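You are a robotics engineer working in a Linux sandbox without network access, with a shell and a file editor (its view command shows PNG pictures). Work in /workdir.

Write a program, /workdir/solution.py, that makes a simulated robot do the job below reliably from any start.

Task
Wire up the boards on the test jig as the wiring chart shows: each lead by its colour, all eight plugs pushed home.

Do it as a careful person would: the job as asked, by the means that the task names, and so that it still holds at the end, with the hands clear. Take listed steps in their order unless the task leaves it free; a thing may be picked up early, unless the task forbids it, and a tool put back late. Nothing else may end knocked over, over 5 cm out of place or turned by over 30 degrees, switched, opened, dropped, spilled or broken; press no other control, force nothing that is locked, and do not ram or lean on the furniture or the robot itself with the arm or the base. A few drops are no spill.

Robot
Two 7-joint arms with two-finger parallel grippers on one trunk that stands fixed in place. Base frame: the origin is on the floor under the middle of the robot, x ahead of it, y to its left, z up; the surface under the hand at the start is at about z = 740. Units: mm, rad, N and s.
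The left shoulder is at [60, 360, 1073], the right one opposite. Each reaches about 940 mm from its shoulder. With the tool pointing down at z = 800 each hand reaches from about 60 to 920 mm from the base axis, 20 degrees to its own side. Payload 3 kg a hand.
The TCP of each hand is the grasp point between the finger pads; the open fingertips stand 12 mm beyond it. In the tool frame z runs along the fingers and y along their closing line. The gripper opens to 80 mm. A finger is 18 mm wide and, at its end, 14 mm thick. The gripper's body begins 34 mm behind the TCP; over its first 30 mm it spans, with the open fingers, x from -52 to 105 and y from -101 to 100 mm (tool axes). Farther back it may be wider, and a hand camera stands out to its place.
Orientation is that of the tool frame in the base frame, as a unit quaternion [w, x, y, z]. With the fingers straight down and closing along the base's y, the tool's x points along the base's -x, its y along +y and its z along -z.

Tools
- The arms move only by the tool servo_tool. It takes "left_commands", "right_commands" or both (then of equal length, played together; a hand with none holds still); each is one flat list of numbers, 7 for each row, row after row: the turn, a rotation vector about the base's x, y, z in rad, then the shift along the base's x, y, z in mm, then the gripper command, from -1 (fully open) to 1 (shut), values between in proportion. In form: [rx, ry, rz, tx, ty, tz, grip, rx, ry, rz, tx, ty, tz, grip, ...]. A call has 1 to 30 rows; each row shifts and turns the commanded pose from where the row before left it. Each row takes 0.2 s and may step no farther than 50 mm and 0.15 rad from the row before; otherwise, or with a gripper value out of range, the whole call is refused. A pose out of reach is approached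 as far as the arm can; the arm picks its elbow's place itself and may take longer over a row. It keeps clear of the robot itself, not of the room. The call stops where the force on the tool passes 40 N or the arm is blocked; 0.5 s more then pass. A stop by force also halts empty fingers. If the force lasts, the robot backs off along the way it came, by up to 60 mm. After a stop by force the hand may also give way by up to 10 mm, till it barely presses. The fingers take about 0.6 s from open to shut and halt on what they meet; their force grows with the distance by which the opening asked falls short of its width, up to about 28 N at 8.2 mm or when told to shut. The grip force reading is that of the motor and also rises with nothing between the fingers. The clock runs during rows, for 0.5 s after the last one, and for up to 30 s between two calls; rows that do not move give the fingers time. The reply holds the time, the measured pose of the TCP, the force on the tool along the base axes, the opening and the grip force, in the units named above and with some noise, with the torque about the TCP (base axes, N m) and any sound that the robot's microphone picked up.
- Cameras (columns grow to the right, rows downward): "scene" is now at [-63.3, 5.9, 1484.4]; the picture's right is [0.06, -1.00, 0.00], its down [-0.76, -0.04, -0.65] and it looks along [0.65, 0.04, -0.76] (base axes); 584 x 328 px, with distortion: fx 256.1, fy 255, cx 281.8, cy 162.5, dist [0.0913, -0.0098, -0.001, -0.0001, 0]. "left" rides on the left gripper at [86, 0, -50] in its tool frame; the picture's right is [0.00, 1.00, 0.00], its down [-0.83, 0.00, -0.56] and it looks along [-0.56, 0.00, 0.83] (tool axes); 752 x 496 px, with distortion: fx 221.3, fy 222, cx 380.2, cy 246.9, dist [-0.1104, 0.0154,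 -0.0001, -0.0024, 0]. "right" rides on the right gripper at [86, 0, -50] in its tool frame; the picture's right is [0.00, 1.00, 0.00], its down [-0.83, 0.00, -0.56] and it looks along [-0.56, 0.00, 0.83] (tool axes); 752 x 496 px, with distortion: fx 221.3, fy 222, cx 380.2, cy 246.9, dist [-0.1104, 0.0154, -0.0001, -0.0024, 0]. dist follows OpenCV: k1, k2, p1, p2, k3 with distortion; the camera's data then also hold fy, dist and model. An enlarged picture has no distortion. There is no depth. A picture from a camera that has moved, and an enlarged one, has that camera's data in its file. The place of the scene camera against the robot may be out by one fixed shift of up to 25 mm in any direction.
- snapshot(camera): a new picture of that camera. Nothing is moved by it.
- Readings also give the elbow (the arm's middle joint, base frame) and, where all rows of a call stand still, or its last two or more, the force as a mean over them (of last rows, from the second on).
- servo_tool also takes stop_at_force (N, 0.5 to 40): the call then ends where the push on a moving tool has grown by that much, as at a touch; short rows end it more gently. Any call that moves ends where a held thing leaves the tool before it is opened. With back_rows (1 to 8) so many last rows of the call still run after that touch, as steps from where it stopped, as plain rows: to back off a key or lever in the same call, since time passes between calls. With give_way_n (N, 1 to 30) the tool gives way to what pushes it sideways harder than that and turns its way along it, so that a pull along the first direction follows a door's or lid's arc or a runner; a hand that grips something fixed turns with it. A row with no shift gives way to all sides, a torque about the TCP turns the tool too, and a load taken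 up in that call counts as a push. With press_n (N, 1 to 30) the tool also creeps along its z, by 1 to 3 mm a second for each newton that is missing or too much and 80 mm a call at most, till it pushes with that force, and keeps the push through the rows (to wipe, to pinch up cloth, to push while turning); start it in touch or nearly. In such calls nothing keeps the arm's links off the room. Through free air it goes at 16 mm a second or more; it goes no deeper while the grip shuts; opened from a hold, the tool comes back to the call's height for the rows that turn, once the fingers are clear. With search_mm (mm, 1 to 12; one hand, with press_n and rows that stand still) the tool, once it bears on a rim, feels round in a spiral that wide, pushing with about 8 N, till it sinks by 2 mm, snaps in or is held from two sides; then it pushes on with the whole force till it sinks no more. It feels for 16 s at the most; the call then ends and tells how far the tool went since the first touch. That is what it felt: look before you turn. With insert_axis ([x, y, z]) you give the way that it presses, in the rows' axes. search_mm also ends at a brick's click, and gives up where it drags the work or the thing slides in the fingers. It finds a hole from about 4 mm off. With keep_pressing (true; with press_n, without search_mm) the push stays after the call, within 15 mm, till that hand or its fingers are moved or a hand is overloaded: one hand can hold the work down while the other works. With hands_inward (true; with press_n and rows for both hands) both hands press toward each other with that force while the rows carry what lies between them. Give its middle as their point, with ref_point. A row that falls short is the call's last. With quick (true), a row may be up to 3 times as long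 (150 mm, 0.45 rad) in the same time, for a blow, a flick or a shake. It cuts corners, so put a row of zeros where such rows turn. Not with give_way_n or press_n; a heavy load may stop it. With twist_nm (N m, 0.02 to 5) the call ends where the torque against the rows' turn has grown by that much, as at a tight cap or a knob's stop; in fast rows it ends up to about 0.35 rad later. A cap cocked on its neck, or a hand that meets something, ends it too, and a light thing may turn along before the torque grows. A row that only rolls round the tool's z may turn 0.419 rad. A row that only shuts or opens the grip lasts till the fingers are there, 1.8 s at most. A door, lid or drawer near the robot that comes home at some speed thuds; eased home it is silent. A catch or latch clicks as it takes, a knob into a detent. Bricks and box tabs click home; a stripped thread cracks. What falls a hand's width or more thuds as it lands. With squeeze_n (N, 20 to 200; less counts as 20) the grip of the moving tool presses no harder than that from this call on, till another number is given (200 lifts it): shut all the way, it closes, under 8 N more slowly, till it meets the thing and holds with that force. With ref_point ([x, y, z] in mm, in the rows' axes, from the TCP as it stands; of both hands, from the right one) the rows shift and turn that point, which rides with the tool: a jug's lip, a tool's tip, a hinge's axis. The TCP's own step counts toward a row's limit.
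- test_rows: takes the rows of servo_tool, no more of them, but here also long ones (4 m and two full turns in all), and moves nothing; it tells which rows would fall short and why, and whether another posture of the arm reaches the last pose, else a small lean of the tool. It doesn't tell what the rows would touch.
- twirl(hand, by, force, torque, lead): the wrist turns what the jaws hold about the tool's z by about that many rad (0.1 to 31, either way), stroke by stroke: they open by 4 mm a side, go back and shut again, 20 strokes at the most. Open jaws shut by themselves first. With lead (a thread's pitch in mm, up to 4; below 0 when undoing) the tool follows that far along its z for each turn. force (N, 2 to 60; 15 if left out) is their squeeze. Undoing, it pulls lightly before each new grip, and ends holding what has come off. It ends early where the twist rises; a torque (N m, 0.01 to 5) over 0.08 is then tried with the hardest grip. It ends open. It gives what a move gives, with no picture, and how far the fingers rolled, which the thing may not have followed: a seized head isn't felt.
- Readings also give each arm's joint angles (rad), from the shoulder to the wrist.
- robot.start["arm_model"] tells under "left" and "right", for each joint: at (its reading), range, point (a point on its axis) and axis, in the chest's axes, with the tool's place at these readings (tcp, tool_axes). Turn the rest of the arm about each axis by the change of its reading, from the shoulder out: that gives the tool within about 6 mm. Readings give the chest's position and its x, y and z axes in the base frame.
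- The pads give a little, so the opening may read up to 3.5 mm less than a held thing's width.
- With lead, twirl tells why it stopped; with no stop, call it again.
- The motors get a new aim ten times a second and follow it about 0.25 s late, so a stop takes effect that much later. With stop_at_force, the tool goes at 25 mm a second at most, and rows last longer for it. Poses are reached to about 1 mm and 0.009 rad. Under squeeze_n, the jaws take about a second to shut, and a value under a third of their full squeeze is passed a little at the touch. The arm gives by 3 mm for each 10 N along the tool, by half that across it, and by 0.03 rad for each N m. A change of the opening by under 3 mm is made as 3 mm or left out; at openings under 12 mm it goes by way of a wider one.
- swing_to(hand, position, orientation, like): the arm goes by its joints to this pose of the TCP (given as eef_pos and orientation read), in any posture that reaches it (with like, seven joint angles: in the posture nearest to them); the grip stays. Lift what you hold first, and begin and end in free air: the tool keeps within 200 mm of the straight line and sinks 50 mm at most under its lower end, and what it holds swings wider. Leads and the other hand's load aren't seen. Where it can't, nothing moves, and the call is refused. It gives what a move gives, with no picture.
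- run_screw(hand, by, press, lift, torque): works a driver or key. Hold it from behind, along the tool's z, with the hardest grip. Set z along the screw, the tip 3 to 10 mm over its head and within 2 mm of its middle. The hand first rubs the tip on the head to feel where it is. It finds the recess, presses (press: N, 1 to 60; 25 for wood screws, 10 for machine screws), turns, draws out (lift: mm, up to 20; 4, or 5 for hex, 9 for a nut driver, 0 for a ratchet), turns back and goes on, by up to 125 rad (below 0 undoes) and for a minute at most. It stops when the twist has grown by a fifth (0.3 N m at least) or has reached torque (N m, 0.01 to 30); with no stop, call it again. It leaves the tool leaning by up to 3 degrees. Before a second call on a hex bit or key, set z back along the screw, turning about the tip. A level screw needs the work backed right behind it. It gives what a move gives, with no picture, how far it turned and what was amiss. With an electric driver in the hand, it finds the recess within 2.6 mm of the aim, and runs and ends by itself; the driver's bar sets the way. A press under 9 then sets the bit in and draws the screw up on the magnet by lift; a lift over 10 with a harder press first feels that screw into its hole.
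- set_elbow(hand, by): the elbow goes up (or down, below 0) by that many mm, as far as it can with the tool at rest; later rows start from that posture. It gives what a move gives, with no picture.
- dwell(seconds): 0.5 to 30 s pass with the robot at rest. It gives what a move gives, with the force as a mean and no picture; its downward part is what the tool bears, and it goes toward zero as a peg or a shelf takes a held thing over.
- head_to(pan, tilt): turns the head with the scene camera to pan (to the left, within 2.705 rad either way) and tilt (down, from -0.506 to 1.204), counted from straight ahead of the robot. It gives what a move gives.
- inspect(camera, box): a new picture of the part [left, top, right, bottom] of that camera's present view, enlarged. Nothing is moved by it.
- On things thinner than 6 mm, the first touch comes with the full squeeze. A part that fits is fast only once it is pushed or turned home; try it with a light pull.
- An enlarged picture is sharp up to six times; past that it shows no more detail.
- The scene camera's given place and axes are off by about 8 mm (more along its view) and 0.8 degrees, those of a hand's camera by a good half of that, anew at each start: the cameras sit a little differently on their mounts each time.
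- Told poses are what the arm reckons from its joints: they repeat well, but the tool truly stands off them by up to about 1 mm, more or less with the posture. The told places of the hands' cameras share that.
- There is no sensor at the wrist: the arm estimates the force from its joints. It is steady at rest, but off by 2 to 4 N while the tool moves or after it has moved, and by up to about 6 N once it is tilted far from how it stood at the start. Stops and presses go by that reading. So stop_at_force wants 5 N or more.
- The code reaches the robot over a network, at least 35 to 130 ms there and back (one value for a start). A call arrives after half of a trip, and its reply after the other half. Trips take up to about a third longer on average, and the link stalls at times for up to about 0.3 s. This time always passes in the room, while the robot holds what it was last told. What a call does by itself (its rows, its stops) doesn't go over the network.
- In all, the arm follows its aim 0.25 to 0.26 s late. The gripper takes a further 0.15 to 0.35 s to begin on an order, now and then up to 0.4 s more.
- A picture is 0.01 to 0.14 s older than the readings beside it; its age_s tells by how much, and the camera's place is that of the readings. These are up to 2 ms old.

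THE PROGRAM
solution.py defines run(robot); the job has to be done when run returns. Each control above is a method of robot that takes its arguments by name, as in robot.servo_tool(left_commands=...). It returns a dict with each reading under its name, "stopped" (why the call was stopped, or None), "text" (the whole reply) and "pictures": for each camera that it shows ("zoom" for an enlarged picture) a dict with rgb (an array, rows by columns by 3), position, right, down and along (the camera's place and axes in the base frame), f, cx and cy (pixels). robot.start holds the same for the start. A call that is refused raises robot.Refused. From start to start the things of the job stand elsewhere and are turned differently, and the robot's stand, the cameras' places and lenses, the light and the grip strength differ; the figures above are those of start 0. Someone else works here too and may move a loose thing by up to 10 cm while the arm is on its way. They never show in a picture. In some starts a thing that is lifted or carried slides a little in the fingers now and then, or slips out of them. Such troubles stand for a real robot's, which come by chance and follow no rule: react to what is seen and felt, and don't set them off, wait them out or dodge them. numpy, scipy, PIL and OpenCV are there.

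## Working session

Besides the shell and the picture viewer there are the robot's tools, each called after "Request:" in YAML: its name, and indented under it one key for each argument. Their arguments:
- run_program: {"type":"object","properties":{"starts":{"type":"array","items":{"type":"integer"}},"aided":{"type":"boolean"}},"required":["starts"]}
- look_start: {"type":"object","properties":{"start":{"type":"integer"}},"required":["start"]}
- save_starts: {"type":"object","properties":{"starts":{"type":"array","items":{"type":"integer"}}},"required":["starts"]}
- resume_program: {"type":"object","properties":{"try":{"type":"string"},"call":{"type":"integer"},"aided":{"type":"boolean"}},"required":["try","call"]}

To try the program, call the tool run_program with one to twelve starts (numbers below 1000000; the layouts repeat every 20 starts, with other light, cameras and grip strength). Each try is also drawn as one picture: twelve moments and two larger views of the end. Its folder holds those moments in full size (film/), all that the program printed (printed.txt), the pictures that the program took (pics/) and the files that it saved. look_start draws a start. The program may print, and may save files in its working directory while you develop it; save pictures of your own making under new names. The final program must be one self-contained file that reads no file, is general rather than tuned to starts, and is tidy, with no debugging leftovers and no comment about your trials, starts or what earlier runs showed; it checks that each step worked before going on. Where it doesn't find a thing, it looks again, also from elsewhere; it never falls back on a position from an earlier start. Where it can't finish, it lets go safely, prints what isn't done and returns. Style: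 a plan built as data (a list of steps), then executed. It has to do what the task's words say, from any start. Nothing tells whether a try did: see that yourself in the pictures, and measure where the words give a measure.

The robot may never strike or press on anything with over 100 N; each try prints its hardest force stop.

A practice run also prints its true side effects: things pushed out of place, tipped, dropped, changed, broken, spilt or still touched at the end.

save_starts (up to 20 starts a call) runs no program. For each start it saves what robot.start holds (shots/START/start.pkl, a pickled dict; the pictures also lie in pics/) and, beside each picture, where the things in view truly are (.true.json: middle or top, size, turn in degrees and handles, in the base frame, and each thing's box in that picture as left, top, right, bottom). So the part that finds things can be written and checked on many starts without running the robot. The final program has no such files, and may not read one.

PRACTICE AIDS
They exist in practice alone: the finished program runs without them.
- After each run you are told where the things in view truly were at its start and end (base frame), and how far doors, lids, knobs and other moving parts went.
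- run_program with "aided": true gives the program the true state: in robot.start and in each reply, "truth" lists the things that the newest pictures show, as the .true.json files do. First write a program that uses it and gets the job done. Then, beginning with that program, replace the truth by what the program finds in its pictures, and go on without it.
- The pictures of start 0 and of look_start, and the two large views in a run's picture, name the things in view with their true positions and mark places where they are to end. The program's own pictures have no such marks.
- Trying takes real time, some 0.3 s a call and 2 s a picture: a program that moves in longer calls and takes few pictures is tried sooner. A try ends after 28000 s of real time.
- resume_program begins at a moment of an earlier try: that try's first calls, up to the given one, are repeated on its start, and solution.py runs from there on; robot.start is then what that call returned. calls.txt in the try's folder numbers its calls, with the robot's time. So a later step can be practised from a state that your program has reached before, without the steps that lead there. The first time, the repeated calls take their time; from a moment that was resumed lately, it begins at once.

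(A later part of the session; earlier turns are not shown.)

Request:
run_program:
  starts: [100,101,102,103,104,105,106,107,108,109]

```text
start 100: the program ran to its end; ended at 434 s after 297 calls; force stops 0; side effects: none; picture: runs/035_start100/film.png
truly, at the start (base frame, mm): yellow lead middle [549.0, 216.0, 743.0]; yellow plug middle [626.0, 287.0, 747.0], turned -67.0 degrees; yellow plug middle [654.0, 221.0, 747.0], turned -67.0 degrees; orange lead middle [494.0, 133.0, 743.0]; orange plug middle [599.0, 154.0, 747.0], turned -95.0 degrees; orange plug middle [585.0, 85.0, 747.0], turned -98.0 degrees; blue lead middle [494.0, -67.0, 743.0]; blue plug middle [599.0, -75.0, 747.0], turned -115.0 degrees; blue plug middle [569.0, -141.0, 747.0], turned -115.0 degrees; green lead middle [447.0, -214.0, 743.0]; green plug middle [552.0, -196.0, 747.0], turned -100.0 degrees; green plug middle [540.0, -267.0, 747.0], turned -100.0 degrees; cloth middle [599.0, -576.0, 760.0], its own corners [[507.0, -542.0, 753.0], [543.0, -591.0, 741.0], [655.0, -672.0, 743.0], [599.0, -502.0, 741.0]], 23% lying open
truly, at the end (base frame, mm): yellow lead middle [589.0, 213.0, 756.0]; yellow plug middle [685.0, 274.0, 772.0], turned -90.0 degrees; yellow plug middle [685.0, 154.0, 772.0], turned -90.0 degrees; orange lead middle [587.0, 75.0, 757.0]; orange plug middle [685.0, 103.0, 772.0], turned -90.0 degrees; orange plug middle [685.0, 46.0, 772.0], turned -91.0 degrees; blue lead middle [587.0, -136.0, 756.0]; blue plug middle [684.0, -98.0, 772.0], turned -90.0 degrees; blue plug middle [684.0, -172.0, 772.0], turned -90.0 degrees; green lead middle [602.0, -156.0, 762.0]; green plug middle [687.0, -51.0, 772.0], turned -90.0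 degrees; green plug middle [687.0, -261.0, 772.0], turned -90.0 degrees; cloth middle [599.0, -576.0, 760.0], its own corners [[507.0, -542.0, 753.0], [543.0, -591.0, 741.0], [655.0, -672.0, 743.0], [599.0, -502.0, 741.0]], 23% lying open
All eight plugs are home.

start 101: the program ran to its end; ended at 442 s after 296 calls; force stops 0; side effects: none; picture: runs/035_start101/film.png
truly, at the start (base frame, mm): yellow lead middle [464.0, 262.0, 743.0]; yellow plug middle [568.0, 244.0, 747.0], turned -120.0 degrees; yellow plug middle [532.0, 181.0, 747.0], turned -120.0 degrees; orange lead middle [475.0, 4.0, 744.0]; orange plug middle [545.0, 83.0, 747.0], turned -61.0 degrees; orange plug middle [579.0, 20.0, 747.0], turned -61.0 degrees; blue lead middle [511.0, -67.0, 743.0]; blue plug middle [611.0, -34.0, 747.0], turned -89.0 degrees; blue plug middle [608.0, -106.0, 747.0], turned -91.0 degrees; green lead middle [530.0, -174.0, 743.0]; green plug middle [632.0, -204.0, 747.0], turned -126.0 degrees; green plug middle [590.0, -262.0, 747.0], turned -126.0 degrees
truly, at the end (base frame, mm): yellow lead middle [589.0, 213.0, 757.0]; yellow plug middle [685.0, 274.0, 772.0], turned -90.0 degrees; yellow plug middle [685.0, 154.0, 772.0], turned -90.0 degrees; orange lead middle [587.0, 76.0, 757.0]; orange plug middle [685.0, 104.0, 772.0], turned -91.0 degrees; orange plug middle [685.0, 46.0, 772.0], turned -90.0 degrees; blue lead middle [587.0, -135.0, 756.0]; blue plug middle [684.0, -98.0, 772.0], turned -90.0 degrees; blue plug middle [685.0, -171.0, 772.0], turned -90.0 degrees; green lead middle [602.0, -156.0, 762.0]; green plug middle [687.0, -50.0, 772.0], turned -90.0 degrees; green plug middle [687.0, -261.0, 772.0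], turned -90.0 degrees; cloth middle [599.0, -576.0, 760.0], its own corners [[507.0, -542.0, 753.0], [544.0, -590.0, 741.0], [655.0, -671.0, 743.0], [600.0, -502.0, 741.0]], 23% lying open
All eight plugs are home.

start 102: the program ran to its end; ended at 463 s after 300 calls; force stops 0; side effects: none; picture: runs/035_start102/film.png
truly, at the start (base frame, mm): yellow lead middle [480.0, 251.0, 743.0]; yellow plug middle [580.0, 286.0, 747.0], turned -91.0 degrees; yellow plug middle [579.0, 214.0, 747.0], turned -90.0 degrees; orange lead middle [577.0, 56.0, 743.0]; orange plug middle [660.0, 121.0, 747.0], turned -72.0 degrees; orange plug middle [682.0, 52.0, 747.0], turned -72.0 degrees; blue lead middle [541.0, -35.0, 743.0]; blue plug middle [643.0, -7.0, 747.0], turned -95.0 degrees; blue plug middle [636.0, -79.0, 747.0], turned -95.0 degrees; green lead middle [542.0, -160.0, 743.0]; green plug middle [644.0, -127.0, 747.0], turned -91.0 degrees; green plug middle [642.0, -199.0, 747.0], turned -91.0 degrees; cloth middle [649.0, -526.0, 760.0], its own corners [[557.0, -492.0, 753.0], [594.0, -540.0, 741.0], [705.0, -621.0, 743.0], [650.0, -452.0, 741.0]], 23% lying open
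truly, at the end (base frame, mm): yellow lead middle [639.0, 263.0, 757.0]; yellow plug middle [735.0, 324.0, 772.0], turned -90.0 degrees; yellow plug middle [735.0, 204.0, 772.0], turned -90.0 degrees; orange lead middle [637.0, 126.0, 757.0]; orange plug middle [735.0, 154.0, 772.0], turned -90.0 degrees; orange plug middle [735.0, 96.0, 772.0], turned -90.0 degrees; blue lead middle [637.0, -86.0, 756.0]; blue plug middle [734.0, -48.0, 771.0], turned -90.0 degrees; blue plug middle [734.0, -121.0, 772.0], turned -90.0 degrees; green lead middle [652.0, -106.0, 762.0]; green plug middle [737.0, 0.0, 772.0], turned -90.0 degrees; green plug middle [737.0, -211.0, 772.0], turned -90.0 degrees; cloth middle [649.0, -526.0, 760.0], its own corners [[557.0, -492.0, 753.0], [594.0, -540.0, 741.0], [705.0, -621.0, 743.0], [650.0, -452.0, 741.0]], 23% lying open
All eight plugs are home.

start 103: the program ran to its end; ended at 435 s after 297 calls; force stops 0; side effects: none; picture: runs/035_start103/film.png
truly, at the start (base frame, mm): yellow lead middle [548.0, 162.0, 743.0]; yellow plug middle [635.0, 222.0, 747.0], turned -75.0 degrees; yellow plug middle [653.0, 152.0, 747.0], turned -75.0 degrees; orange lead middle [601.0, 37.0, 743.0]; orange plug middle [680.0, 106.0, 747.0], turned -69.0 degrees; orange plug middle [706.0, 39.0, 747.0], turned -69.0 degrees; blue lead middle [594.0, -104.0, 743.0]; blue plug middle [674.0, -36.0, 747.0], turned -70.0 degrees; blue plug middle [699.0, -103.0, 747.0], turned -70.0 degrees; green lead middle [530.0, -231.0, 743.0]; green plug middle [634.0, -204.0, 747.0], turned -95.0 degrees; green plug middle [627.0, -276.0, 747.0], turned -95.0 degrees; cloth middle [649.0, -576.0, 760.0], its own corners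 [[557.0, -542.0, 753.0], [594.0, -590.0, 741.0], [705.0, -671.0, 743.0], [650.0, -502.0, 741.0]], 23% lying open
truly, at the end (base frame, mm): yellow lead middle [639.0, 212.0, 757.0]; yellow plug middle [735.0, 274.0, 772.0], turned -90.0 degrees; yellow plug middle [734.0, 153.0, 772.0], turned -88.0 degrees; orange lead middle [637.0, 74.0, 757.0]; orange plug middle [735.0, 104.0, 772.0], turned -90.0 degrees; orange plug middle [735.0, 46.0, 772.0], turned -90.0 degrees; blue lead middle [637.0, -135.0, 757.0]; blue plug middle [735.0, -98.0, 772.0], turned -90.0 degrees; blue plug middle [735.0, -171.0, 772.0], turned -90.0 degrees; green lead middle [652.0, -155.0, 762.0]; green plug middle [737.0, -50.0, 772.0], turned -90.0 degrees; green plug middle [737.0, -261.0, 772.0], turned -90.0 degrees; cloth middle [649.0, -576.0, 760.0], its own corners [[557.0, -542.0, 753.0], [594.0, -590.0, 741.0], [705.0, -671.0, 743.0], [650.0, -502.0, 741.0]], 23% lying open
All eight plugs are home.

start 104: the program ran to its end; ended at 484 s after 323 calls; force stops 0; side effects: none; picture: runs/035_start104/film.png
truly, at the start (base frame, mm): yellow lead middle [387.0, 217.0, 743.0]; yellow plug middle [460.0, 293.0, 747.0], turned -64.0 degrees; yellow plug middle [492.0, 228.0, 747.0], turned -64.0 degrees; orange lead middle [438.0, 65.0, 743.0]; orange plug middle [532.0, 113.0, 747.0], turned -83.0 degrees; orange plug middle [541.0, 42.0, 747.0], turned -83.0 degrees; blue lead middle [443.0, -41.0, 743.0]; blue plug middle [537.0, 1.0, 747.0], turned -82.0 degrees; blue plug middle [546.0, -70.0, 747.0], turned -82.0 degrees; green lead middle [293.0, -94.0, 741.0]; green plug middle [399.0, -81.0, 747.0], turned -102.0 degrees;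 green plug middle [384.0, -152.0, 747.0], turned -102.0 degrees; wiring chart middle [801.0, 38.0, 873.0], turned -91.0 degrees
truly, at the end (base frame, mm): yellow lead middle [489.0, 264.0, 756.0]; yellow plug middle [585.0, 324.0, 772.0], turned -90.0 degrees; yellow plug middle [585.0, 204.0, 772.0], turned -90.0 degrees; orange lead middle [487.0, 126.0, 757.0]; orange plug middle [585.0, 154.0, 772.0], turned -90.0 degrees; orange plug middle [585.0, 96.0, 772.0], turned -90.0 degrees; blue lead middle [488.0, -79.0, 757.0]; blue plug middle [584.0, -48.0, 772.0], turned -90.0 degrees; blue plug middle [585.0, -121.0, 772.0], turned -90.0 degrees; green lead middle [502.0, -106.0, 762.0]; green plug middle [587.0, 0.0, 772.0], turned -90.0 degrees; green plug middle [587.0, -211.0, 772.0], turned -90.0 degrees; cloth middle [499.0, -526.0, 760.0], its own corners [[407.0, -492.0, 753.0], [444.0, -541.0, 741.0], [555.0, -621.0, 743.0], [500.0, -452.0, 741.0]], 23% lying open
All eight plugs are home.

start 105: the program ran to its end; ended at 501 s after 321 calls; force stops 0; side effects: none; picture: runs/035_start105/film.png
truly, at the start (base frame, mm): yellow lead middle [367.0, 228.0, 743.0]; yellow plug middle [467.0, 263.0, 747.0], turned -90.0 degrees; yellow plug middle [465.0, 191.0, 747.0], turned -91.0 degrees; orange lead middle [448.0, 201.0, 743.0]; orange plug middle [553.0, 195.0, 747.0], turned -113.0 degrees; orange plug middle [525.0, 129.0, 747.0], turned -113.0 degrees; blue lead middle [423.0, 42.0, 743.0]; blue plug middle [528.0, 41.0, 747.0], turned -111.0 degrees; blue plug middle [503.0, -26.0, 747.0], turned -111.0 degrees; green lead middle [408.0, -163.0, 743.0]; green plug middle [514.0, -146.0, 747.0], turned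 -101.0 degrees; green plug middle [500.0, -217.0, 747.0], turned -101.0 degrees
truly, at the end (base frame, mm): yellow lead middle [539.0, 263.0, 755.0]; yellow plug middle [635.0, 324.0, 772.0], turned -90.0 degrees; yellow plug middle [634.0, 204.0, 771.0], turned -90.0 degrees; orange lead middle [537.0, 125.0, 757.0]; orange plug middle [635.0, 154.0, 772.0], turned -90.0 degrees; orange plug middle [635.0, 96.0, 772.0], turned -90.0 degrees; blue lead middle [537.0, -85.0, 758.0]; blue plug middle [634.0, -48.0, 773.0], turned -90.0 degrees; blue plug middle [635.0, -121.0, 772.0], turned -90.0 degrees; green lead middle [552.0, -105.0, 763.0]; green plug middle [637.0, 0.0, 772.0], turned -90.0 degrees; green plug middle [637.0, -211.0, 772.0], turned -90.0 degrees; cloth middle [549.0, -526.0, 760.0], its own corners [[457.0, -492.0, 753.0], [494.0, -541.0, 741.0], [605.0, -621.0, 743.0], [550.0, -452.0, 741.0]], 23% lying open
All eight plugs are home.

start 106: the program ran to its end; ended at 452 s after 314 calls; force stops 0; side effects: none; picture: runs/035_start106/film.png
truly, at the start (base frame, mm): yellow lead middle [506.0, 266.0, 743.0]; yellow plug middle [610.0, 281.0, 747.0], turned -102.0 degrees; yellow plug middle [596.0, 210.0, 747.0], turned -102.0 degrees; orange lead middle [492.0, 69.0, 743.0]; orange plug middle [570.0, 140.0, 747.0], turned -68.0 degrees; orange plug middle [598.0, 74.0, 747.0], turned -68.0 degrees; blue lead middle [494.0, -92.0, 743.0]; blue plug middle [583.0, -80.0, 747.0], turned -89.0 degrees; blue plug middle [584.0, -152.0, 747.0], turned -89.0 degrees; green lead middle [404.0, -122.0, 742.0]; green plug middle [504.0, -84.0, 747.0], turned -88.0 degrees; green plug middle [506.0, -156.0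, 747.0], turned -88.0 degrees; wiring chart middle [898.0, 4.0, 873.0], turned -90.0 degrees
truly, at the end (base frame, mm): yellow lead middle [589.0, 213.0, 756.0]; yellow plug middle [685.0, 273.0, 772.0], turned -90.0 degrees; yellow plug middle [684.0, 153.0, 771.0], turned -90.0 degrees; orange lead middle [587.0, 74.0, 757.0]; orange plug middle [685.0, 103.0, 772.0], turned -90.0 degrees; orange plug middle [685.0, 45.0, 772.0], turned -90.0 degrees; blue lead middle [596.0, -110.0, 756.0]; blue plug middle [684.0, -99.0, 772.0], turned -90.0 degrees; blue plug middle [684.0, -171.0, 772.0], turned -90.0 degrees; green lead middle [603.0, -155.0, 758.0]; green plug middle [687.0, -51.0, 772.0], turned -90.0 degrees; green plug middle [687.0, -261.0, 772.0], turned -90.0 degrees; cloth middle [599.0, -576.0, 760.0], its own corners [[507.0, -542.0, 753.0], [543.0, -591.0, 741.0], [655.0, -672.0, 743.0], [599.0, -502.0, 741.0]], 23% lying open
All eight plugs are home.

start 107: the program ran to its end; ended at 430 s after 297 calls; force stops 0; side effects: none; picture: runs/035_start107/film.png
truly, at the start (base frame, mm): yellow lead middle [591.0, 201.0, 744.0]; yellow plug middle [664.0, 276.0, 747.0], turned -64.0 degrees; yellow plug middle [696.0, 211.0, 747.0], turned -64.0 degrees; orange lead middle [568.0, 150.0, 744.0]; orange plug middle [674.0, 156.0, 747.0], turned -106.0 degrees; orange plug middle [653.0, 87.0, 747.0], turned -106.0 degrees; blue lead middle [556.0, 10.0, 743.0]; blue plug middle [656.0, -21.0, 747.0], turned -127.0 degrees; blue plug middle [613.0, -78.0, 747.0], turned -127.0 degrees; green lead middle [489.0, -189.0, 743.0]; green plug middle [596.0, -179.0, 747.0], turned -105.0 degrees; green plug middle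 [577.0, -249.0, 747.0], turned -105.0 degrees; wiring chart middle [948.0, 4.0, 873.0], turned -90.0 degrees; cloth middle [649.0, -576.0, 760.0], its own corners [[557.0, -542.0, 753.0], [594.0, -590.0, 741.0], [705.0, -671.0, 743.0], [650.0, -502.0, 741.0]], 23% lying open
truly, at the end (base frame, mm): yellow lead middle [642.0, 196.0, 759.0]; yellow plug middle [735.0, 274.0, 772.0], turned -90.0 degrees; yellow plug middle [735.0, 154.0, 772.0], turned -90.0 degrees; orange lead middle [642.0, 98.0, 758.0]; orange plug middle [735.0, 104.0, 772.0], turned -90.0 degrees; orange plug middle [735.0, 46.0, 772.0], turned -90.0 degrees; blue lead middle [637.0, -136.0, 757.0]; blue plug middle [735.0, -98.0, 772.0], turned -90.0 degrees; blue plug middle [734.0, -171.0, 772.0], turned -90.0 degrees; green lead middle [652.0, -155.0, 762.0]; green plug middle [737.0, -50.0, 772.0], turned -90.0 degrees; green plug middle [737.0, -261.0, 772.0], turned -90.0 degrees; cloth middle [649.0, -576.0, 760.0], its own corners [[557.0, -542.0, 753.0], [594.0, -590.0, 741.0], [705.0, -671.0, 743.0], [650.0, -502.0, 741.0]], 23% lying open
All eight plugs are home.

start 108: the program ran to its end; ended at 429 s after 298 calls; force stops 0; side effects: none; picture: runs/035_start108/film.png
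truly, at the start (base frame, mm): yellow lead middle [440.0, 248.0, 743.0]; yellow plug middle [545.0, 263.0, 747.0], turned -102.0 degrees; yellow plug middle [530.0, 192.0, 747.0], turned -102.0 degrees; orange lead middle [537.0, 9.0, 743.0]; orange plug middle [608.0, 86.0, 747.0], turned -62.0 degrees; orange plug middle [642.0, 23.0, 747.0], turned -62.0 degrees; blue lead middle [552.0, -123.0, 743.0]; blue plug middle [644.0, -70.0, 747.0], turned -80.0 degrees; blue plug middle [656.0, -141.0, 747.0], turned -80.0 degrees; green lead middle [531.0, -287.0, 743.0]; green plug middle [601.0, -206.0, 747.0], turned -60.0 degrees; green plug middle [636.0, -268.0, 747.0], turned -60.0 degrees; wiring chart middle [891.0, 58.0, 873.0], turned -90.0 degrees
truly, at the end (base frame, mm): yellow lead middle [589.0, 213.0, 757.0]; yellow plug middle [685.0, 274.0, 772.0], turned -90.0 degrees; yellow plug middle [685.0, 154.0, 772.0], turned -90.0 degrees; orange lead middle [587.0, 77.0, 757.0]; orange plug middle [685.0, 104.0, 772.0], turned -90.0 degrees; orange plug middle [685.0, 46.0, 772.0], turned -92.0 degrees; blue lead middle [587.0, -135.0, 756.0]; blue plug middle [684.0, -98.0, 772.0], turned -90.0 degrees; blue plug middle [685.0, -171.0, 772.0], turned -90.0 degrees; green lead middle [602.0, -156.0, 762.0]; green plug middle [687.0, -50.0, 772.0], turned -90.0 degrees; green plug middle [687.0, -261.0, 772.0], turned -90.0 degrees; cloth middle [599.0, -576.0, 760.0], its own corners [[507.0, -542.0, 753.0], [544.0, -590.0, 741.0], [655.0, -671.0, 743.0], [600.0, -502.0, 741.0]], 23% lying open
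All eight plugs are home.

start 109: the program ran to its end; ended at 470 s after 304 calls; force stops 0; side effects: none; picture: runs/035_start109/film.png
truly, at the start (base frame, mm): yellow lead middle [482.0, 308.0, 743.0]; yellow plug middle [581.0, 274.0, 747.0], turned -129.0 degrees; yellow plug middle [536.0, 218.0, 747.0], turned -129.0 degrees; orange lead middle [555.0, 143.0, 743.0]; orange plug middle [656.0, 173.0, 747.0], turned -93.0 degrees; orange plug middle [651.0, 101.0, 747.0], turned -93.0 degrees; blue lead middle [520.0, 50.0, 743.0]; blue plug middle [623.0, 30.0, 747.0], turned -121.0 degrees; blue plug middle [586.0, -31.0, 747.0], turned -121.0 degrees; green lead middle [457.0, -150.0, 743.0]; green plug middle [553.0, -102.0, 747.0], turned -83.0 degrees; green plug middle [562.0, -173.0, 747.0], turned -83.0 degrees; wiring chart middle [903.0, 51.0, 873.0], turned -92.0 degrees; cloth middle [599.0, -526.0, 760.0], its own corners [[507.0, -492.0, 753.0], [544.0, -540.0, 741.0], [655.0, -621.0, 743.0], [600.0, -452.0, 741.0]], 23% lying open
truly, at the end (base frame, mm): yellow lead middle [589.0, 264.0, 756.0]; yellow plug middle [685.0, 324.0, 772.0], turned -90.0 degrees; yellow plug middle [685.0, 204.0, 772.0], turned -90.0 degrees; orange lead middle [587.0, 123.0, 757.0]; orange plug middle [685.0, 154.0, 772.0], turned -90.0 degrees; orange plug middle [685.0, 95.0, 772.0], turned -88.0 degrees; blue lead middle [587.0, -85.0, 757.0]; blue plug middle [685.0, -48.0, 772.0], turned -90.0 degrees; blue plug middle [684.0, -121.0, 773.0], turned -90.0 degrees; green lead middle [602.0, -105.0, 763.0]; green plug middle [687.0, 0.0, 772.0], turned -90.0 degrees; green plug middle [687.0, -211.0, 772.0], turned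 -90.0 degrees; cloth middle [599.0, -526.0, 760.0], its own corners [[507.0, -492.0, 753.0], [544.0, -540.0, 741.0], [655.0, -621.0, 743.0], [600.0, -452.0, 741.0]], 23% lying open
All eight plugs are home.
```

View /workdir/runs/035_start107/film.png

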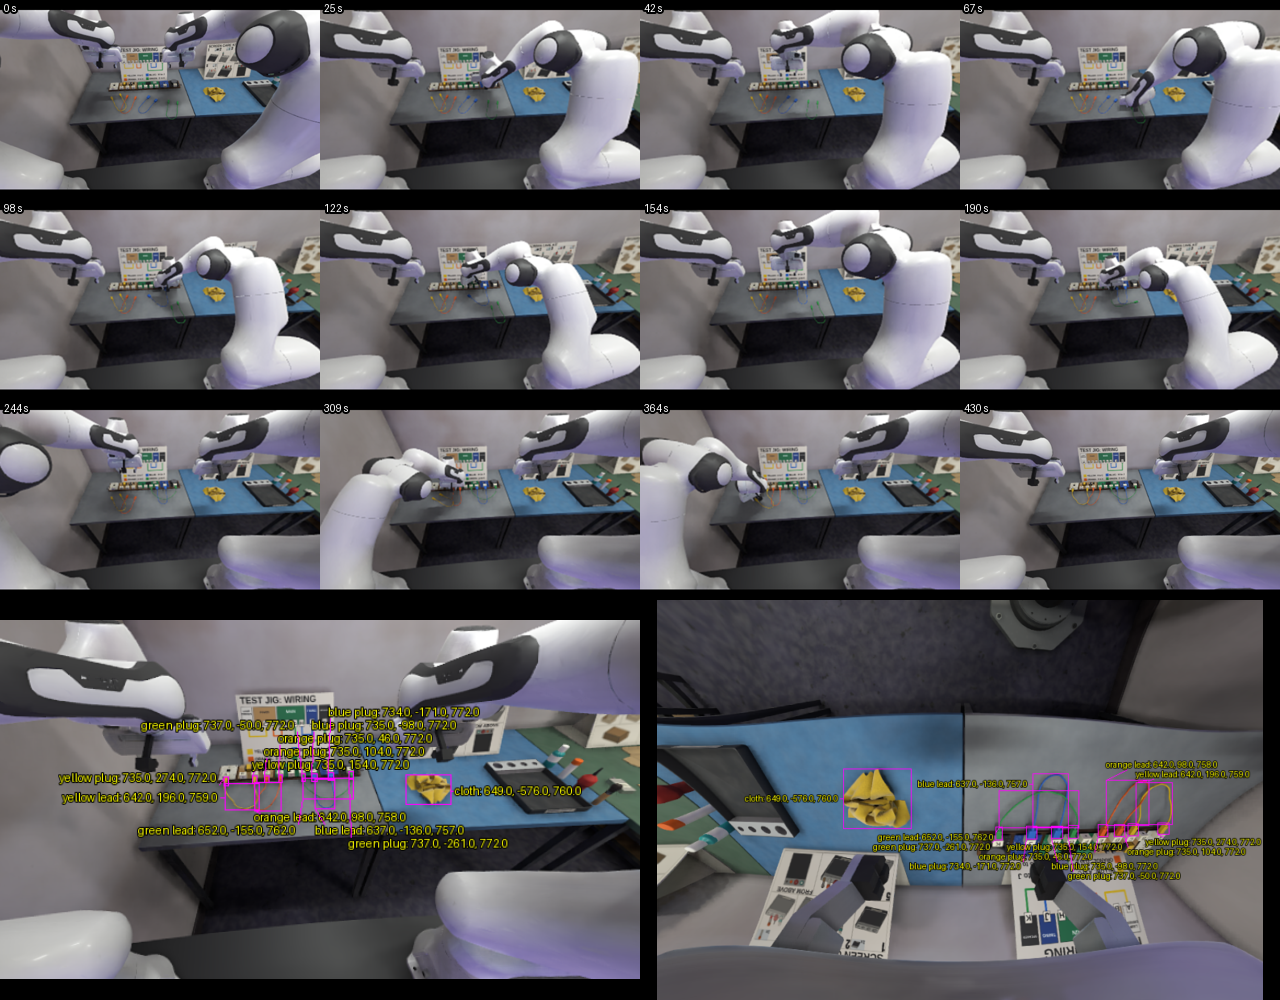

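View /workdir/runs/035_start106/film.png

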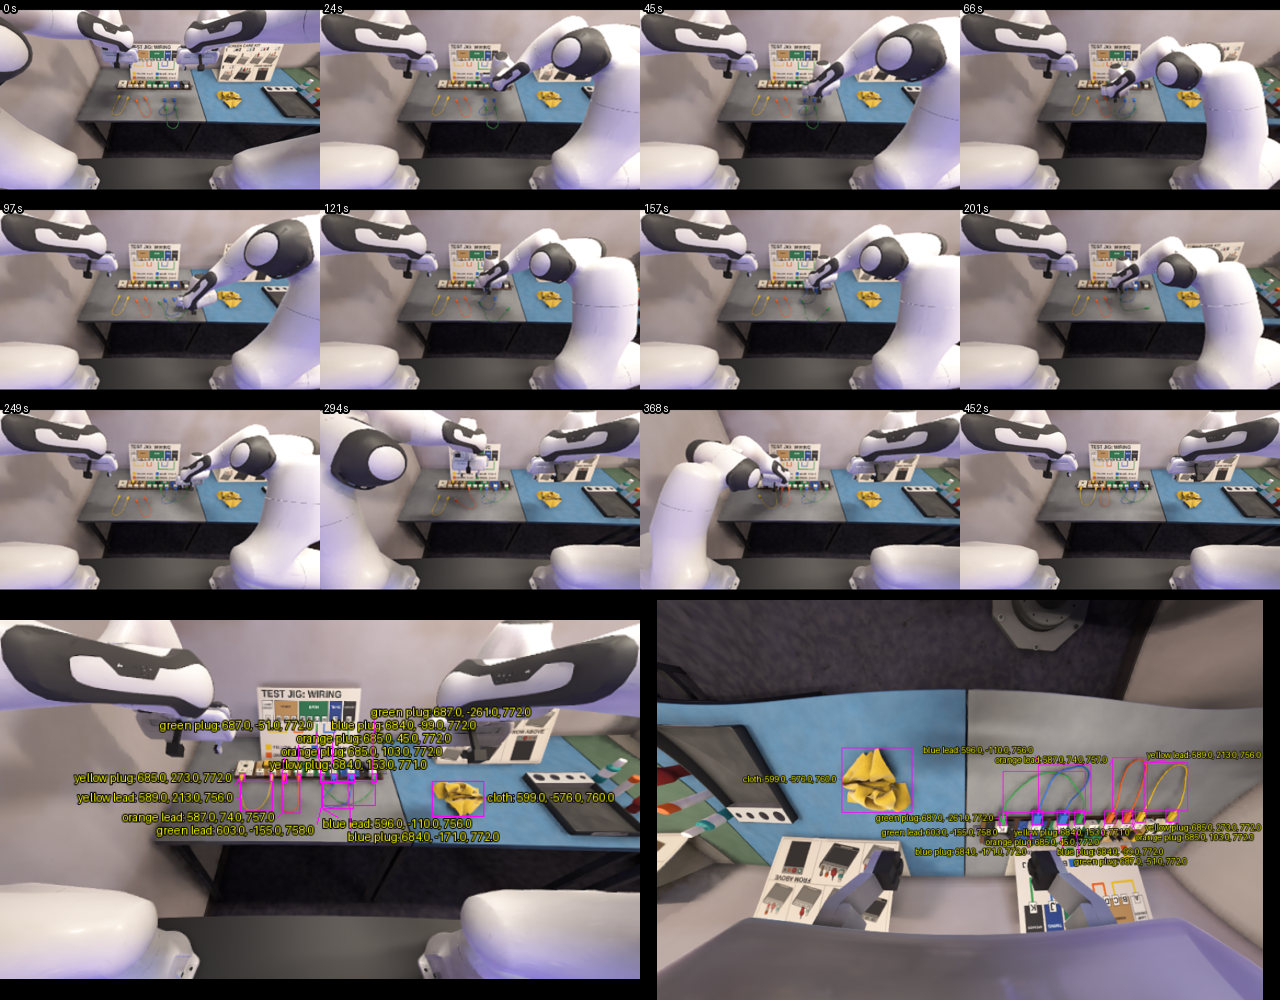

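Request:
run_program:
  starts: [110,111,112,113,114,115,116,117,118,119]

```text
start 110: the program ran to its end; ended at 441 s after 295 calls; force stops 0; side effects: none; picture: runs/036_start110/film.png
truly, at the start (base frame, mm): yellow lead middle [454.0, 268.0, 743.0]; yellow plug middle [559.0, 262.0, 747.0], turned -113.0 degrees; yellow plug middle [531.0, 196.0, 747.0], turned -113.0 degrees; orange lead middle [538.0, 83.0, 743.0]; orange plug middle [634.0, 125.0, 747.0], turned -87.0 degrees; orange plug middle [638.0, 53.0, 747.0], turned -87.0 degrees; blue lead middle [522.0, -122.0, 743.0]; blue plug middle [589.0, -49.0, 747.0], turned -54.0 degrees; blue plug middle [631.0, -107.0, 747.0], turned -54.0 degrees; green lead middle [427.0, -201.0, 743.0]; green plug middle [529.0, -168.0, 747.0], turned -91.0 degrees; green plug middle [527.0, -240.0, 747.0], turned -91.0 degrees; cloth middle [599.0, -576.0, 760.0], its own corners [[507.0, -542.0, 753.0], [544.0, -590.0, 741.0], [655.0, -671.0, 743.0], [600.0, -502.0, 741.0]], 23% lying open
truly, at the end (base frame, mm): yellow lead middle [589.0, 214.0, 756.0]; yellow plug middle [685.0, 274.0, 772.0], turned -90.0 degrees; yellow plug middle [685.0, 154.0, 772.0], turned -90.0 degrees; orange lead middle [587.0, 77.0, 757.0]; orange plug middle [685.0, 104.0, 772.0], turned -91.0 degrees; orange plug middle [685.0, 46.0, 772.0], turned -91.0 degrees; blue lead middle [589.0, -120.0, 757.0]; blue plug middle [684.0, -98.0, 772.0], turned -90.0 degrees; blue plug middle [684.0, -171.0, 772.0], turned -90.0 degrees; green lead middle [602.0, -156.0, 762.0]; green plug middle [687.0, -50.0, 772.0], turned -90.0 degrees; green plug middle [687.0, -261.0, 772.0], turned -90.0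 degrees; cloth middle [599.0, -576.0, 760.0], its own corners [[507.0, -542.0, 753.0], [544.0, -590.0, 741.0], [655.0, -671.0, 743.0], [600.0, -502.0, 741.0]], 23% lying open
All eight plugs are home.

start 111: the program ran to its end; ended at 475 s after 314 calls; force stops 0; side effects: none; picture: runs/036_start111/film.png
truly, at the start (base frame, mm): yellow lead middle [475.0, 169.0, 744.0]; yellow plug middle [549.0, 244.0, 747.0], turned -64.0 degrees; yellow plug middle [579.0, 179.0, 747.0], turned -65.0 degrees; orange lead middle [557.0, 177.0, 743.0]; orange plug middle [651.0, 224.0, 747.0], turned -84.0 degrees; orange plug middle [659.0, 152.0, 747.0], turned -84.0 degrees; blue lead middle [537.0, -11.0, 743.0]; blue plug middle [642.0, -19.0, 747.0], turned -115.0 degrees; blue plug middle [611.0, -85.0, 747.0], turned -115.0 degrees; green lead middle [539.0, -190.0, 743.0]; green plug middle [646.0, -187.0, 747.0], turned -108.0 degrees; green plug middle [624.0, -255.0, 747.0], turned -108.0 degrees
truly, at the end (base frame, mm): yellow lead middle [589.0, 213.0, 756.0]; yellow plug middle [684.0, 274.0, 772.0], turned -90.0 degrees; yellow plug middle [685.0, 154.0, 772.0], turned -90.0 degrees; orange lead middle [587.0, 76.0, 757.0]; orange plug middle [685.0, 104.0, 772.0], turned -91.0 degrees; orange plug middle [685.0, 46.0, 772.0], turned -90.0 degrees; blue lead middle [587.0, -135.0, 757.0]; blue plug middle [685.0, -98.0, 772.0], turned -90.0 degrees; blue plug middle [685.0, -171.0, 772.0], turned -90.0 degrees; green lead middle [602.0, -155.0, 762.0]; green plug middle [687.0, -50.0, 772.0], turned -90.0 degrees; green plug middle [687.0, -261.0, 772.0], turned -90.0 degrees; cloth middle [599.0, -576.0, 760.0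], its own corners [[507.0, -542.0, 753.0], [544.0, -590.0, 741.0], [655.0, -671.0, 743.0], [600.0, -502.0, 741.0]], 23% lying open
All eight plugs are home.

start 112: the program ran to its end; ended at 399 s after 277 calls; force stops 0; side effects: none; picture: runs/036_start112/film.png
truly, at the start (base frame, mm): yellow lead middle [621.0, 192.0, 743.0]; yellow plug middle [680.0, 279.0, 747.0], turned -54.0 degrees; yellow plug middle [722.0, 221.0, 747.0], turned -54.0 degrees; orange lead middle [595.0, 157.0, 744.0]; orange plug middle [700.0, 173.0, 747.0], turned -101.0 degrees; orange plug middle [683.0, 103.0, 747.0], turned -97.0 degrees; blue lead middle [639.0, -72.0, 743.0]; blue plug middle [724.0, -9.0, 747.0], turned -74.0 degrees; blue plug middle [744.0, -79.0, 747.0], turned -74.0 degrees; green lead middle [601.0, -171.0, 743.0]; green plug middle [707.0, -185.0, 747.0], turned -117.0 degrees; green plug middle [674.0, -249.0, 747.0], turned -117.0 degrees
truly, at the end (base frame, mm): yellow lead middle [689.0, 263.0, 757.0]; yellow plug middle [785.0, 323.0, 772.0], turned -90.0 degrees; yellow plug middle [785.0, 204.0, 772.0], turned -90.0 degrees; orange lead middle [687.0, 125.0, 757.0]; orange plug middle [785.0, 154.0, 772.0], turned -90.0 degrees; orange plug middle [785.0, 95.0, 772.0], turned -90.0 degrees; blue lead middle [687.0, -85.0, 757.0]; blue plug middle [785.0, -49.0, 772.0], turned -90.0 degrees; blue plug middle [784.0, -121.0, 772.0], turned -90.0 degrees; green lead middle [702.0, -106.0, 762.0]; green plug middle [787.0, -1.0, 772.0], turned -90.0 degrees; green plug middle [787.0, -211.0, 772.0], turned -90.0 degrees; cloth middle [699.0, -526.0, 760.0], its own corners [[607.0, -492.0, 753.0], [643.0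, -541.0, 741.0], [755.0, -622.0, 743.0], [699.0, -452.0, 741.0]], 23% lying open
All eight plugs are home.

start 113: the program ran to its end; ended at 480 s after 315 calls; force stops 0; side effects: none; picture: runs/036_start113/film.png
truly, at the start (base frame, mm): yellow lead middle [519.0, 208.0, 743.0]; yellow plug middle [623.0, 220.0, 747.0], turned -103.0 degrees; yellow plug middle [607.0, 150.0, 747.0], turned -103.0 degrees; orange lead middle [613.0, 51.0, 743.0]; orange plug middle [691.0, 121.0, 747.0], turned -68.0 degrees; orange plug middle [719.0, 55.0, 747.0], turned -68.0 degrees; blue lead middle [577.0, 15.0, 745.0]; blue plug middle [674.0, -20.0, 747.0], turned -132.0 degrees; blue plug middle [629.0, -78.0, 747.0], turned -129.0 degrees; green lead middle [646.0, -263.0, 743.0]; green plug middle [709.0, -177.0, 747.0], turned -56.0 degrees; green plug middle [749.0, -237.0, 747.0], turned -56.0 degrees; cloth middle [699.0, -576.0, 760.0], its own corners [[607.0, -542.0, 753.0], [644.0, -590.0, 741.0], [755.0, -671.0, 743.0], [700.0, -502.0, 741.0]], 23% lying open
truly, at the end (base frame, mm): yellow lead middle [689.0, 213.0, 757.0]; yellow plug middle [785.0, 274.0, 772.0], turned -90.0 degrees; yellow plug middle [785.0, 154.0, 772.0], turned -90.0 degrees; orange lead middle [687.0, 74.0, 757.0]; orange plug middle [785.0, 104.0, 772.0], turned -90.0 degrees; orange plug middle [785.0, 45.0, 772.0], turned -89.0 degrees; blue lead middle [687.0, -135.0, 757.0]; blue plug middle [784.0, -98.0, 772.0], turned -91.0 degrees; blue plug middle [784.0, -171.0, 772.0], turned -90.0 degrees; green lead middle [702.0, -155.0, 760.0]; green plug middle [787.0, -50.0, 772.0], turned -90.0 degrees; green plug middle [787.0,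 -261.0, 772.0], turned -90.0 degrees; cloth middle [699.0, -576.0, 760.0], its own corners [[607.0, -542.0, 753.0], [644.0, -590.0, 741.0], [755.0, -671.0, 743.0], [700.0, -502.0, 741.0]], 23% lying open
All eight plugs are home.

start 114: the program ran to its end; ended at 440 s after 296 calls; force stops 0; side effects: none; picture: runs/036_start114/film.png
truly, at the start (base frame, mm): yellow lead middle [548.0, 239.0, 743.0]; yellow plug middle [641.0, 290.0, 747.0], turned -81.0 degrees; yellow plug middle [652.0, 218.0, 747.0], turned -81.0 degrees; orange lead middle [566.0, 120.0, 743.0]; orange plug middle [668.0, 94.0, 747.0], turned -124.0 degrees; orange plug middle [628.0, 34.0, 747.0], turned -124.0 degrees; blue lead middle [534.0, -85.0, 743.0]; blue plug middle [636.0, -59.0, 747.0], turned -96.0 degrees; blue plug middle [629.0, -131.0, 747.0], turned -96.0 degrees; green lead middle [509.0, -256.0, 743.0]; green plug middle [597.0, -195.0, 747.0], turned -74.0 degrees; green plug middle [616.0, -264.0, 747.0], turned -74.0 degrees
truly, at the end (base frame, mm): yellow lead middle [639.0, 213.0, 757.0]; yellow plug middle [735.0, 273.0, 772.0], turned -90.0 degrees; yellow plug middle [735.0, 154.0, 772.0], turned -90.0 degrees; orange lead middle [637.0, 73.0, 757.0]; orange plug middle [735.0, 103.0, 772.0], turned -88.0 degrees; orange plug middle [735.0, 45.0, 772.0], turned -90.0 degrees; blue lead middle [637.0, -135.0, 757.0]; blue plug middle [734.0, -99.0, 772.0], turned -90.0 degrees; blue plug middle [734.0, -172.0, 772.0], turned -90.0 degrees; green lead middle [652.0, -156.0, 762.0]; green plug middle [737.0, -51.0, 772.0], turned -90.0 degrees; green plug middle [737.0, -262.0, 772.0], turned -90.0 degrees; cloth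 middle [649.0, -576.0, 760.0], its own corners [[557.0, -542.0, 753.0], [593.0, -591.0, 741.0], [705.0, -672.0, 743.0], [649.0, -502.0, 741.0]], 23% lying open
All eight plugs are home.

start 115: the program ran to its end; ended at 475 s after 316 calls; force stops 0; side effects: none; picture: runs/036_start115/film.png
truly, at the start (base frame, mm): yellow lead middle [533.0, 265.0, 743.0]; yellow plug middle [636.0, 288.0, 747.0], turned -97.0 degrees; yellow plug middle [627.0, 217.0, 747.0], turned -97.0 degrees; orange lead middle [473.0, 112.0, 743.0]; orange plug middle [577.0, 96.0, 747.0], turned -119.0 degrees; orange plug middle [543.0, 33.0, 747.0], turned -119.0 degrees; blue lead middle [467.0, -50.0, 743.0]; blue plug middle [569.0, -23.0, 747.0], turned -96.0 degrees; blue plug middle [562.0, -95.0, 747.0], turned -95.0 degrees; green lead middle [516.0, -194.0, 743.0]; green plug middle [610.0, -143.0, 747.0], turned -81.0 degrees; green plug middle [621.0, -214.0, 747.0], turned -81.0 degrees
truly, at the end (base frame, mm): yellow lead middle [589.0, 212.0, 757.0]; yellow plug middle [684.0, 273.0, 772.0], turned -88.0 degrees; yellow plug middle [685.0, 154.0, 772.0], turned -90.0 degrees; orange lead middle [587.0, 74.0, 757.0]; orange plug middle [685.0, 104.0, 772.0], turned -90.0 degrees; orange plug middle [685.0, 46.0, 772.0], turned -90.0 degrees; blue lead middle [587.0, -136.0, 757.0]; blue plug middle [684.0, -98.0, 772.0], turned -90.0 degrees; blue plug middle [685.0, -171.0, 772.0], turned -90.0 degrees; green lead middle [602.0, -155.0, 760.0]; green plug middle [687.0, -50.0, 772.0], turned -90.0 degrees; green plug middle [687.0, -261.0, 772.0], turned -90.0 degrees; cloth middle [599.0, -576.0, 760.0], its own corners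 [[507.0, -542.0, 753.0], [544.0, -590.0, 741.0], [655.0, -671.0, 743.0], [600.0, -502.0, 741.0]], 23% lying open
All eight plugs are home.

start 116: the program ran to its end; ended at 553 s after 354 calls; force stops 0; side effects: none; picture: runs/036_start116/film.png
truly, at the start (base frame, mm): yellow lead middle [471.0, 123.0, 743.0]; yellow plug middle [575.0, 139.0, 747.0], turned -101.0 degrees; yellow plug middle [562.0, 73.0, 747.0], turned -97.0 degrees; orange lead middle [593.0, 115.0, 744.0]; orange plug middle [677.0, 190.0, 747.0], turned -104.0 degrees; orange plug middle [660.0, 120.0, 747.0], turned -102.0 degrees; blue lead middle [596.0, 7.0, 743.0]; blue plug middle [700.0, -9.0, 747.0], turned -119.0 degrees; blue plug middle [665.0, -72.0, 747.0], turned -119.0 degrees; green lead middle [547.0, -131.0, 743.0]; green plug middle [654.0, -132.0, 747.0], turned -110.0 degrees; green plug middle [630.0, -200.0, 747.0], turned -110.0 degrees
truly, at the end (base frame, mm): yellow lead middle [639.0, 214.0, 757.0]; yellow plug middle [735.0, 274.0, 772.0], turned -90.0 degrees; yellow plug middle [735.0, 154.0, 772.0], turned -91.0 degrees; orange lead middle [675.0, 17.0, 758.0]; orange plug middle [735.0, 104.0, 772.0], turned -90.0 degrees; orange plug middle [735.0, 46.0, 772.0], turned -90.0 degrees; blue lead middle [637.0, -135.0, 756.0]; blue plug middle [735.0, -98.0, 772.0], turned -90.0 degrees; blue plug middle [735.0, -171.0, 772.0], turned -90.0 degrees; green lead middle [652.0, -156.0, 762.0]; green plug middle [737.0, -50.0, 772.0], turned -89.0 degrees; green plug middle [737.0, -261.0, 772.0], turned -90.0 degrees; cloth middle [649.0, -576.0, 760.0], its own corners [[557.0, -542.0, 753.0], [594.0, -590.0, 741.0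], [705.0, -671.0, 743.0], [650.0, -502.0, 741.0]], 23% lying open
All eight plugs are home.

start 117: the program ran to its end; ended at 452 s after 300 calls; force stops 0; side effects: none; picture: runs/036_start117/film.png
truly, at the start (base frame, mm): yellow lead middle [473.0, 266.0, 743.0]; yellow plug middle [574.0, 296.0, 747.0], turned -93.0 degrees; yellow plug middle [570.0, 224.0, 747.0], turned -93.0 degrees; orange lead middle [454.0, 12.0, 743.0]; orange plug middle [538.0, 76.0, 747.0], turned -73.0 degrees; orange plug middle [560.0, 7.0, 747.0], turned -72.0 degrees; blue lead middle [544.0, 16.0, 743.0]; blue plug middle [647.0, -3.0, 747.0], turned -121.0 degrees; blue plug middle [611.0, -65.0, 747.0], turned -121.0 degrees; green lead middle [446.0, -221.0, 743.0]; green plug middle [546.0, -182.0, 747.0], turned -88.0 degrees; green plug middle [548.0, -254.0, 747.0], turned -88.0 degrees; cloth middle [599.0, -576.0, 760.0], its own corners [[507.0, -542.0, 753.0], [543.0, -591.0, 741.0], [655.0, -672.0, 743.0], [599.0, -502.0, 741.0]], 23% lying open
truly, at the end (base frame, mm): yellow lead middle [589.0, 213.0, 756.0]; yellow plug middle [685.0, 274.0, 772.0], turned -90.0 degrees; yellow plug middle [685.0, 154.0, 772.0], turned -90.0 degrees; orange lead middle [587.0, 76.0, 758.0]; orange plug middle [685.0, 104.0, 772.0], turned -90.0 degrees; orange plug middle [685.0, 45.0, 772.0], turned -90.0 degrees; blue lead middle [587.0, -136.0, 757.0]; blue plug middle [685.0, -99.0, 772.0], turned -90.0 degrees; blue plug middle [684.0, -171.0, 772.0], turned -90.0 degrees; green lead middle [601.0, -156.0, 762.0]; green plug middle [687.0, -51.0, 772.0], turned -90.0 degrees; green plug middle [687.0, -261.0, 772.0], turned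 -90.0 degrees; cloth middle [599.0, -576.0, 760.0], its own corners [[507.0, -542.0, 753.0], [543.0, -591.0, 741.0], [655.0, -672.0, 743.0], [599.0, -502.0, 741.0]], 23% lying open
All eight plugs are home.

start 118: the program ran to its end; ended at 419 s after 295 calls; force stops 0; side effects: none; picture: runs/036_start118/film.png
truly, at the start (base frame, mm): yellow lead middle [546.0, 281.0, 743.0]; yellow plug middle [641.0, 326.0, 747.0], turned -84.0 degrees; yellow plug middle [649.0, 255.0, 747.0], turned -84.0 degrees; orange lead middle [552.0, 61.0, 743.0]; orange plug middle [649.0, 101.0, 747.0], turned -88.0 degrees; orange plug middle [653.0, 29.0, 747.0], turned -88.0 degrees; blue lead middle [546.0, -32.0, 743.0]; blue plug middle [650.0, -17.0, 747.0], turned -102.0 degrees; blue plug middle [636.0, -87.0, 747.0], turned -102.0 degrees; green lead middle [500.0, -194.0, 743.0]; green plug middle [605.0, -174.0, 747.0], turned -99.0 degrees; green plug middle [594.0, -245.0, 747.0], turned -99.0 degrees; wiring chart middle [891.0, 57.0, 873.0], turned -90.0 degrees; cloth middle [599.0, -576.0, 760.0], its own corners [[507.0, -542.0, 753.0], [544.0, -590.0, 741.0], [655.0, -671.0, 743.0], [600.0, -502.0, 741.0]], 23% lying open
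truly, at the end (base frame, mm): yellow lead middle [589.0, 213.0, 757.0]; yellow plug middle [685.0, 274.0, 772.0], turned -90.0 degrees; yellow plug middle [685.0, 154.0, 772.0], turned -90.0 degrees; orange lead middle [587.0, 75.0, 757.0]; orange plug middle [685.0, 104.0, 772.0], turned -90.0 degrees; orange plug middle [685.0, 46.0, 772.0], turned -90.0 degrees; blue lead middle [587.0, -135.0, 756.0]; blue plug middle [685.0, -98.0, 772.0], turned -90.0 degrees; blue plug middle [685.0, -171.0, 772.0], turned -90.0 degrees; green lead middle [602.0, -155.0, 762.0]; green plug middle [687.0, -50.0, 772.0], turned -90.0 degrees; green plug middle [687.0, -261.0, 772.0], turned -90.0 degrees; cloth middle [599.0, -576.0, 760.0], its own corners [[507.0, -542.0, 753.0], [544.0, -590.0, 741.0], [655.0, -671.0, 743.0], [600.0, -502.0, 741.0]], 23% lying open
All eight plugs are home.

start 119: the program ran to its end; ended at 454 s after 298 calls; force stops 0; side effects: none; picture: runs/036_start119/film.png
truly, at the start (base frame, mm): yellow lead middle [535.0, 152.0, 743.0]; yellow plug middle [600.0, 235.0, 747.0], turned -58.0 degrees; yellow plug middle [638.0, 174.0, 747.0], turned -58.0 degrees; orange lead middle [464.0, 30.0, 743.0]; orange plug middle [560.0, 74.0, 747.0], turned -86.0 degrees; orange plug middle [565.0, 2.0, 747.0], turned -86.0 degrees; blue lead middle [547.0, -41.0, 743.0]; blue plug middle [650.0, -8.0, 747.0], turned -97.0 degrees; blue plug middle [641.0, -80.0, 747.0], turned -97.0 degrees; green lead middle [498.0, -172.0, 743.0]; green plug middle [605.0, -179.0, 747.0], turned -113.0 degrees; green plug middle [576.0, -245.0, 747.0], turned -113.0 degrees; cloth middle [599.0, -576.0, 760.0], its own corners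 [[507.0, -542.0, 753.0], [543.0, -591.0, 741.0], [655.0, -672.0, 743.0], [599.0, -502.0, 741.0]], 23% lying open; wiring chart middle [901.0, 31.0, 873.0], turned -89.0 degrees
truly, at the end (base frame, mm): yellow lead middle [589.0, 213.0, 757.0]; yellow plug middle [685.0, 274.0, 772.0], turned -90.0 degrees; yellow plug middle [685.0, 153.0, 772.0], turned -90.0 degrees; orange lead middle [587.0, 76.0, 757.0]; orange plug middle [685.0, 104.0, 772.0], turned -91.0 degrees; orange plug middle [685.0, 45.0, 772.0], turned -90.0 degrees; blue lead middle [588.0, -143.0, 757.0]; blue plug middle [684.0, -98.0, 772.0], turned -90.0 degrees; blue plug middle [685.0, -171.0, 772.0], turned -90.0 degrees; green lead middle [601.0, -156.0, 762.0]; green plug middle [687.0, -51.0, 772.0], turned -89.0 degrees; green plug middle [687.0, -261.0, 772.0], turned -90.0 degrees; cloth middle [599.0, -576.0, 760.0], its own corners [[507.0, -542.0, 753.0], [543.0, -591.0, 741.0], [655.0, -672.0, 743.0], [599.0, -502.0, 741.0]], 23% lying open
All eight plugs are home.
```

```bash
cd /workdir; cat runs/03[56]_start*/printed.txt | sort | uniq -c; cmp solution.py dev/sol_final_a.py && cmp solution.py runs/036_start119/solution.py && echo same; ls runs/036_start116/film | tail -4; for d in runs/03[56]_start*; do echo -n "$(basename $d | cut -c10-):$(grep -c inspect $d/calls.txt) "; done; echo; cd runs/036_start116; ls pics | tail -12
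```

```text
     20 All eight plugs are home.
same
08_286s.png
09_374s.png
10_468s.png
11_553s.png
100:92 101:92 102:92 103:92 104:97 105:97 106:97 107:92 108:92 109:92 110:92 111:97 112:87 113:97 114:92 115:97 116:107 117:92 118:92 119:92 
385_zoom.json
385_zoom.png
387_zoom.json
387_zoom.png
389_zoom.json
389_zoom.png
391_zoom.json
391_zoom.png
394_zoom.json
394_zoom.png
396_zoom.json
396_zoom.png
```

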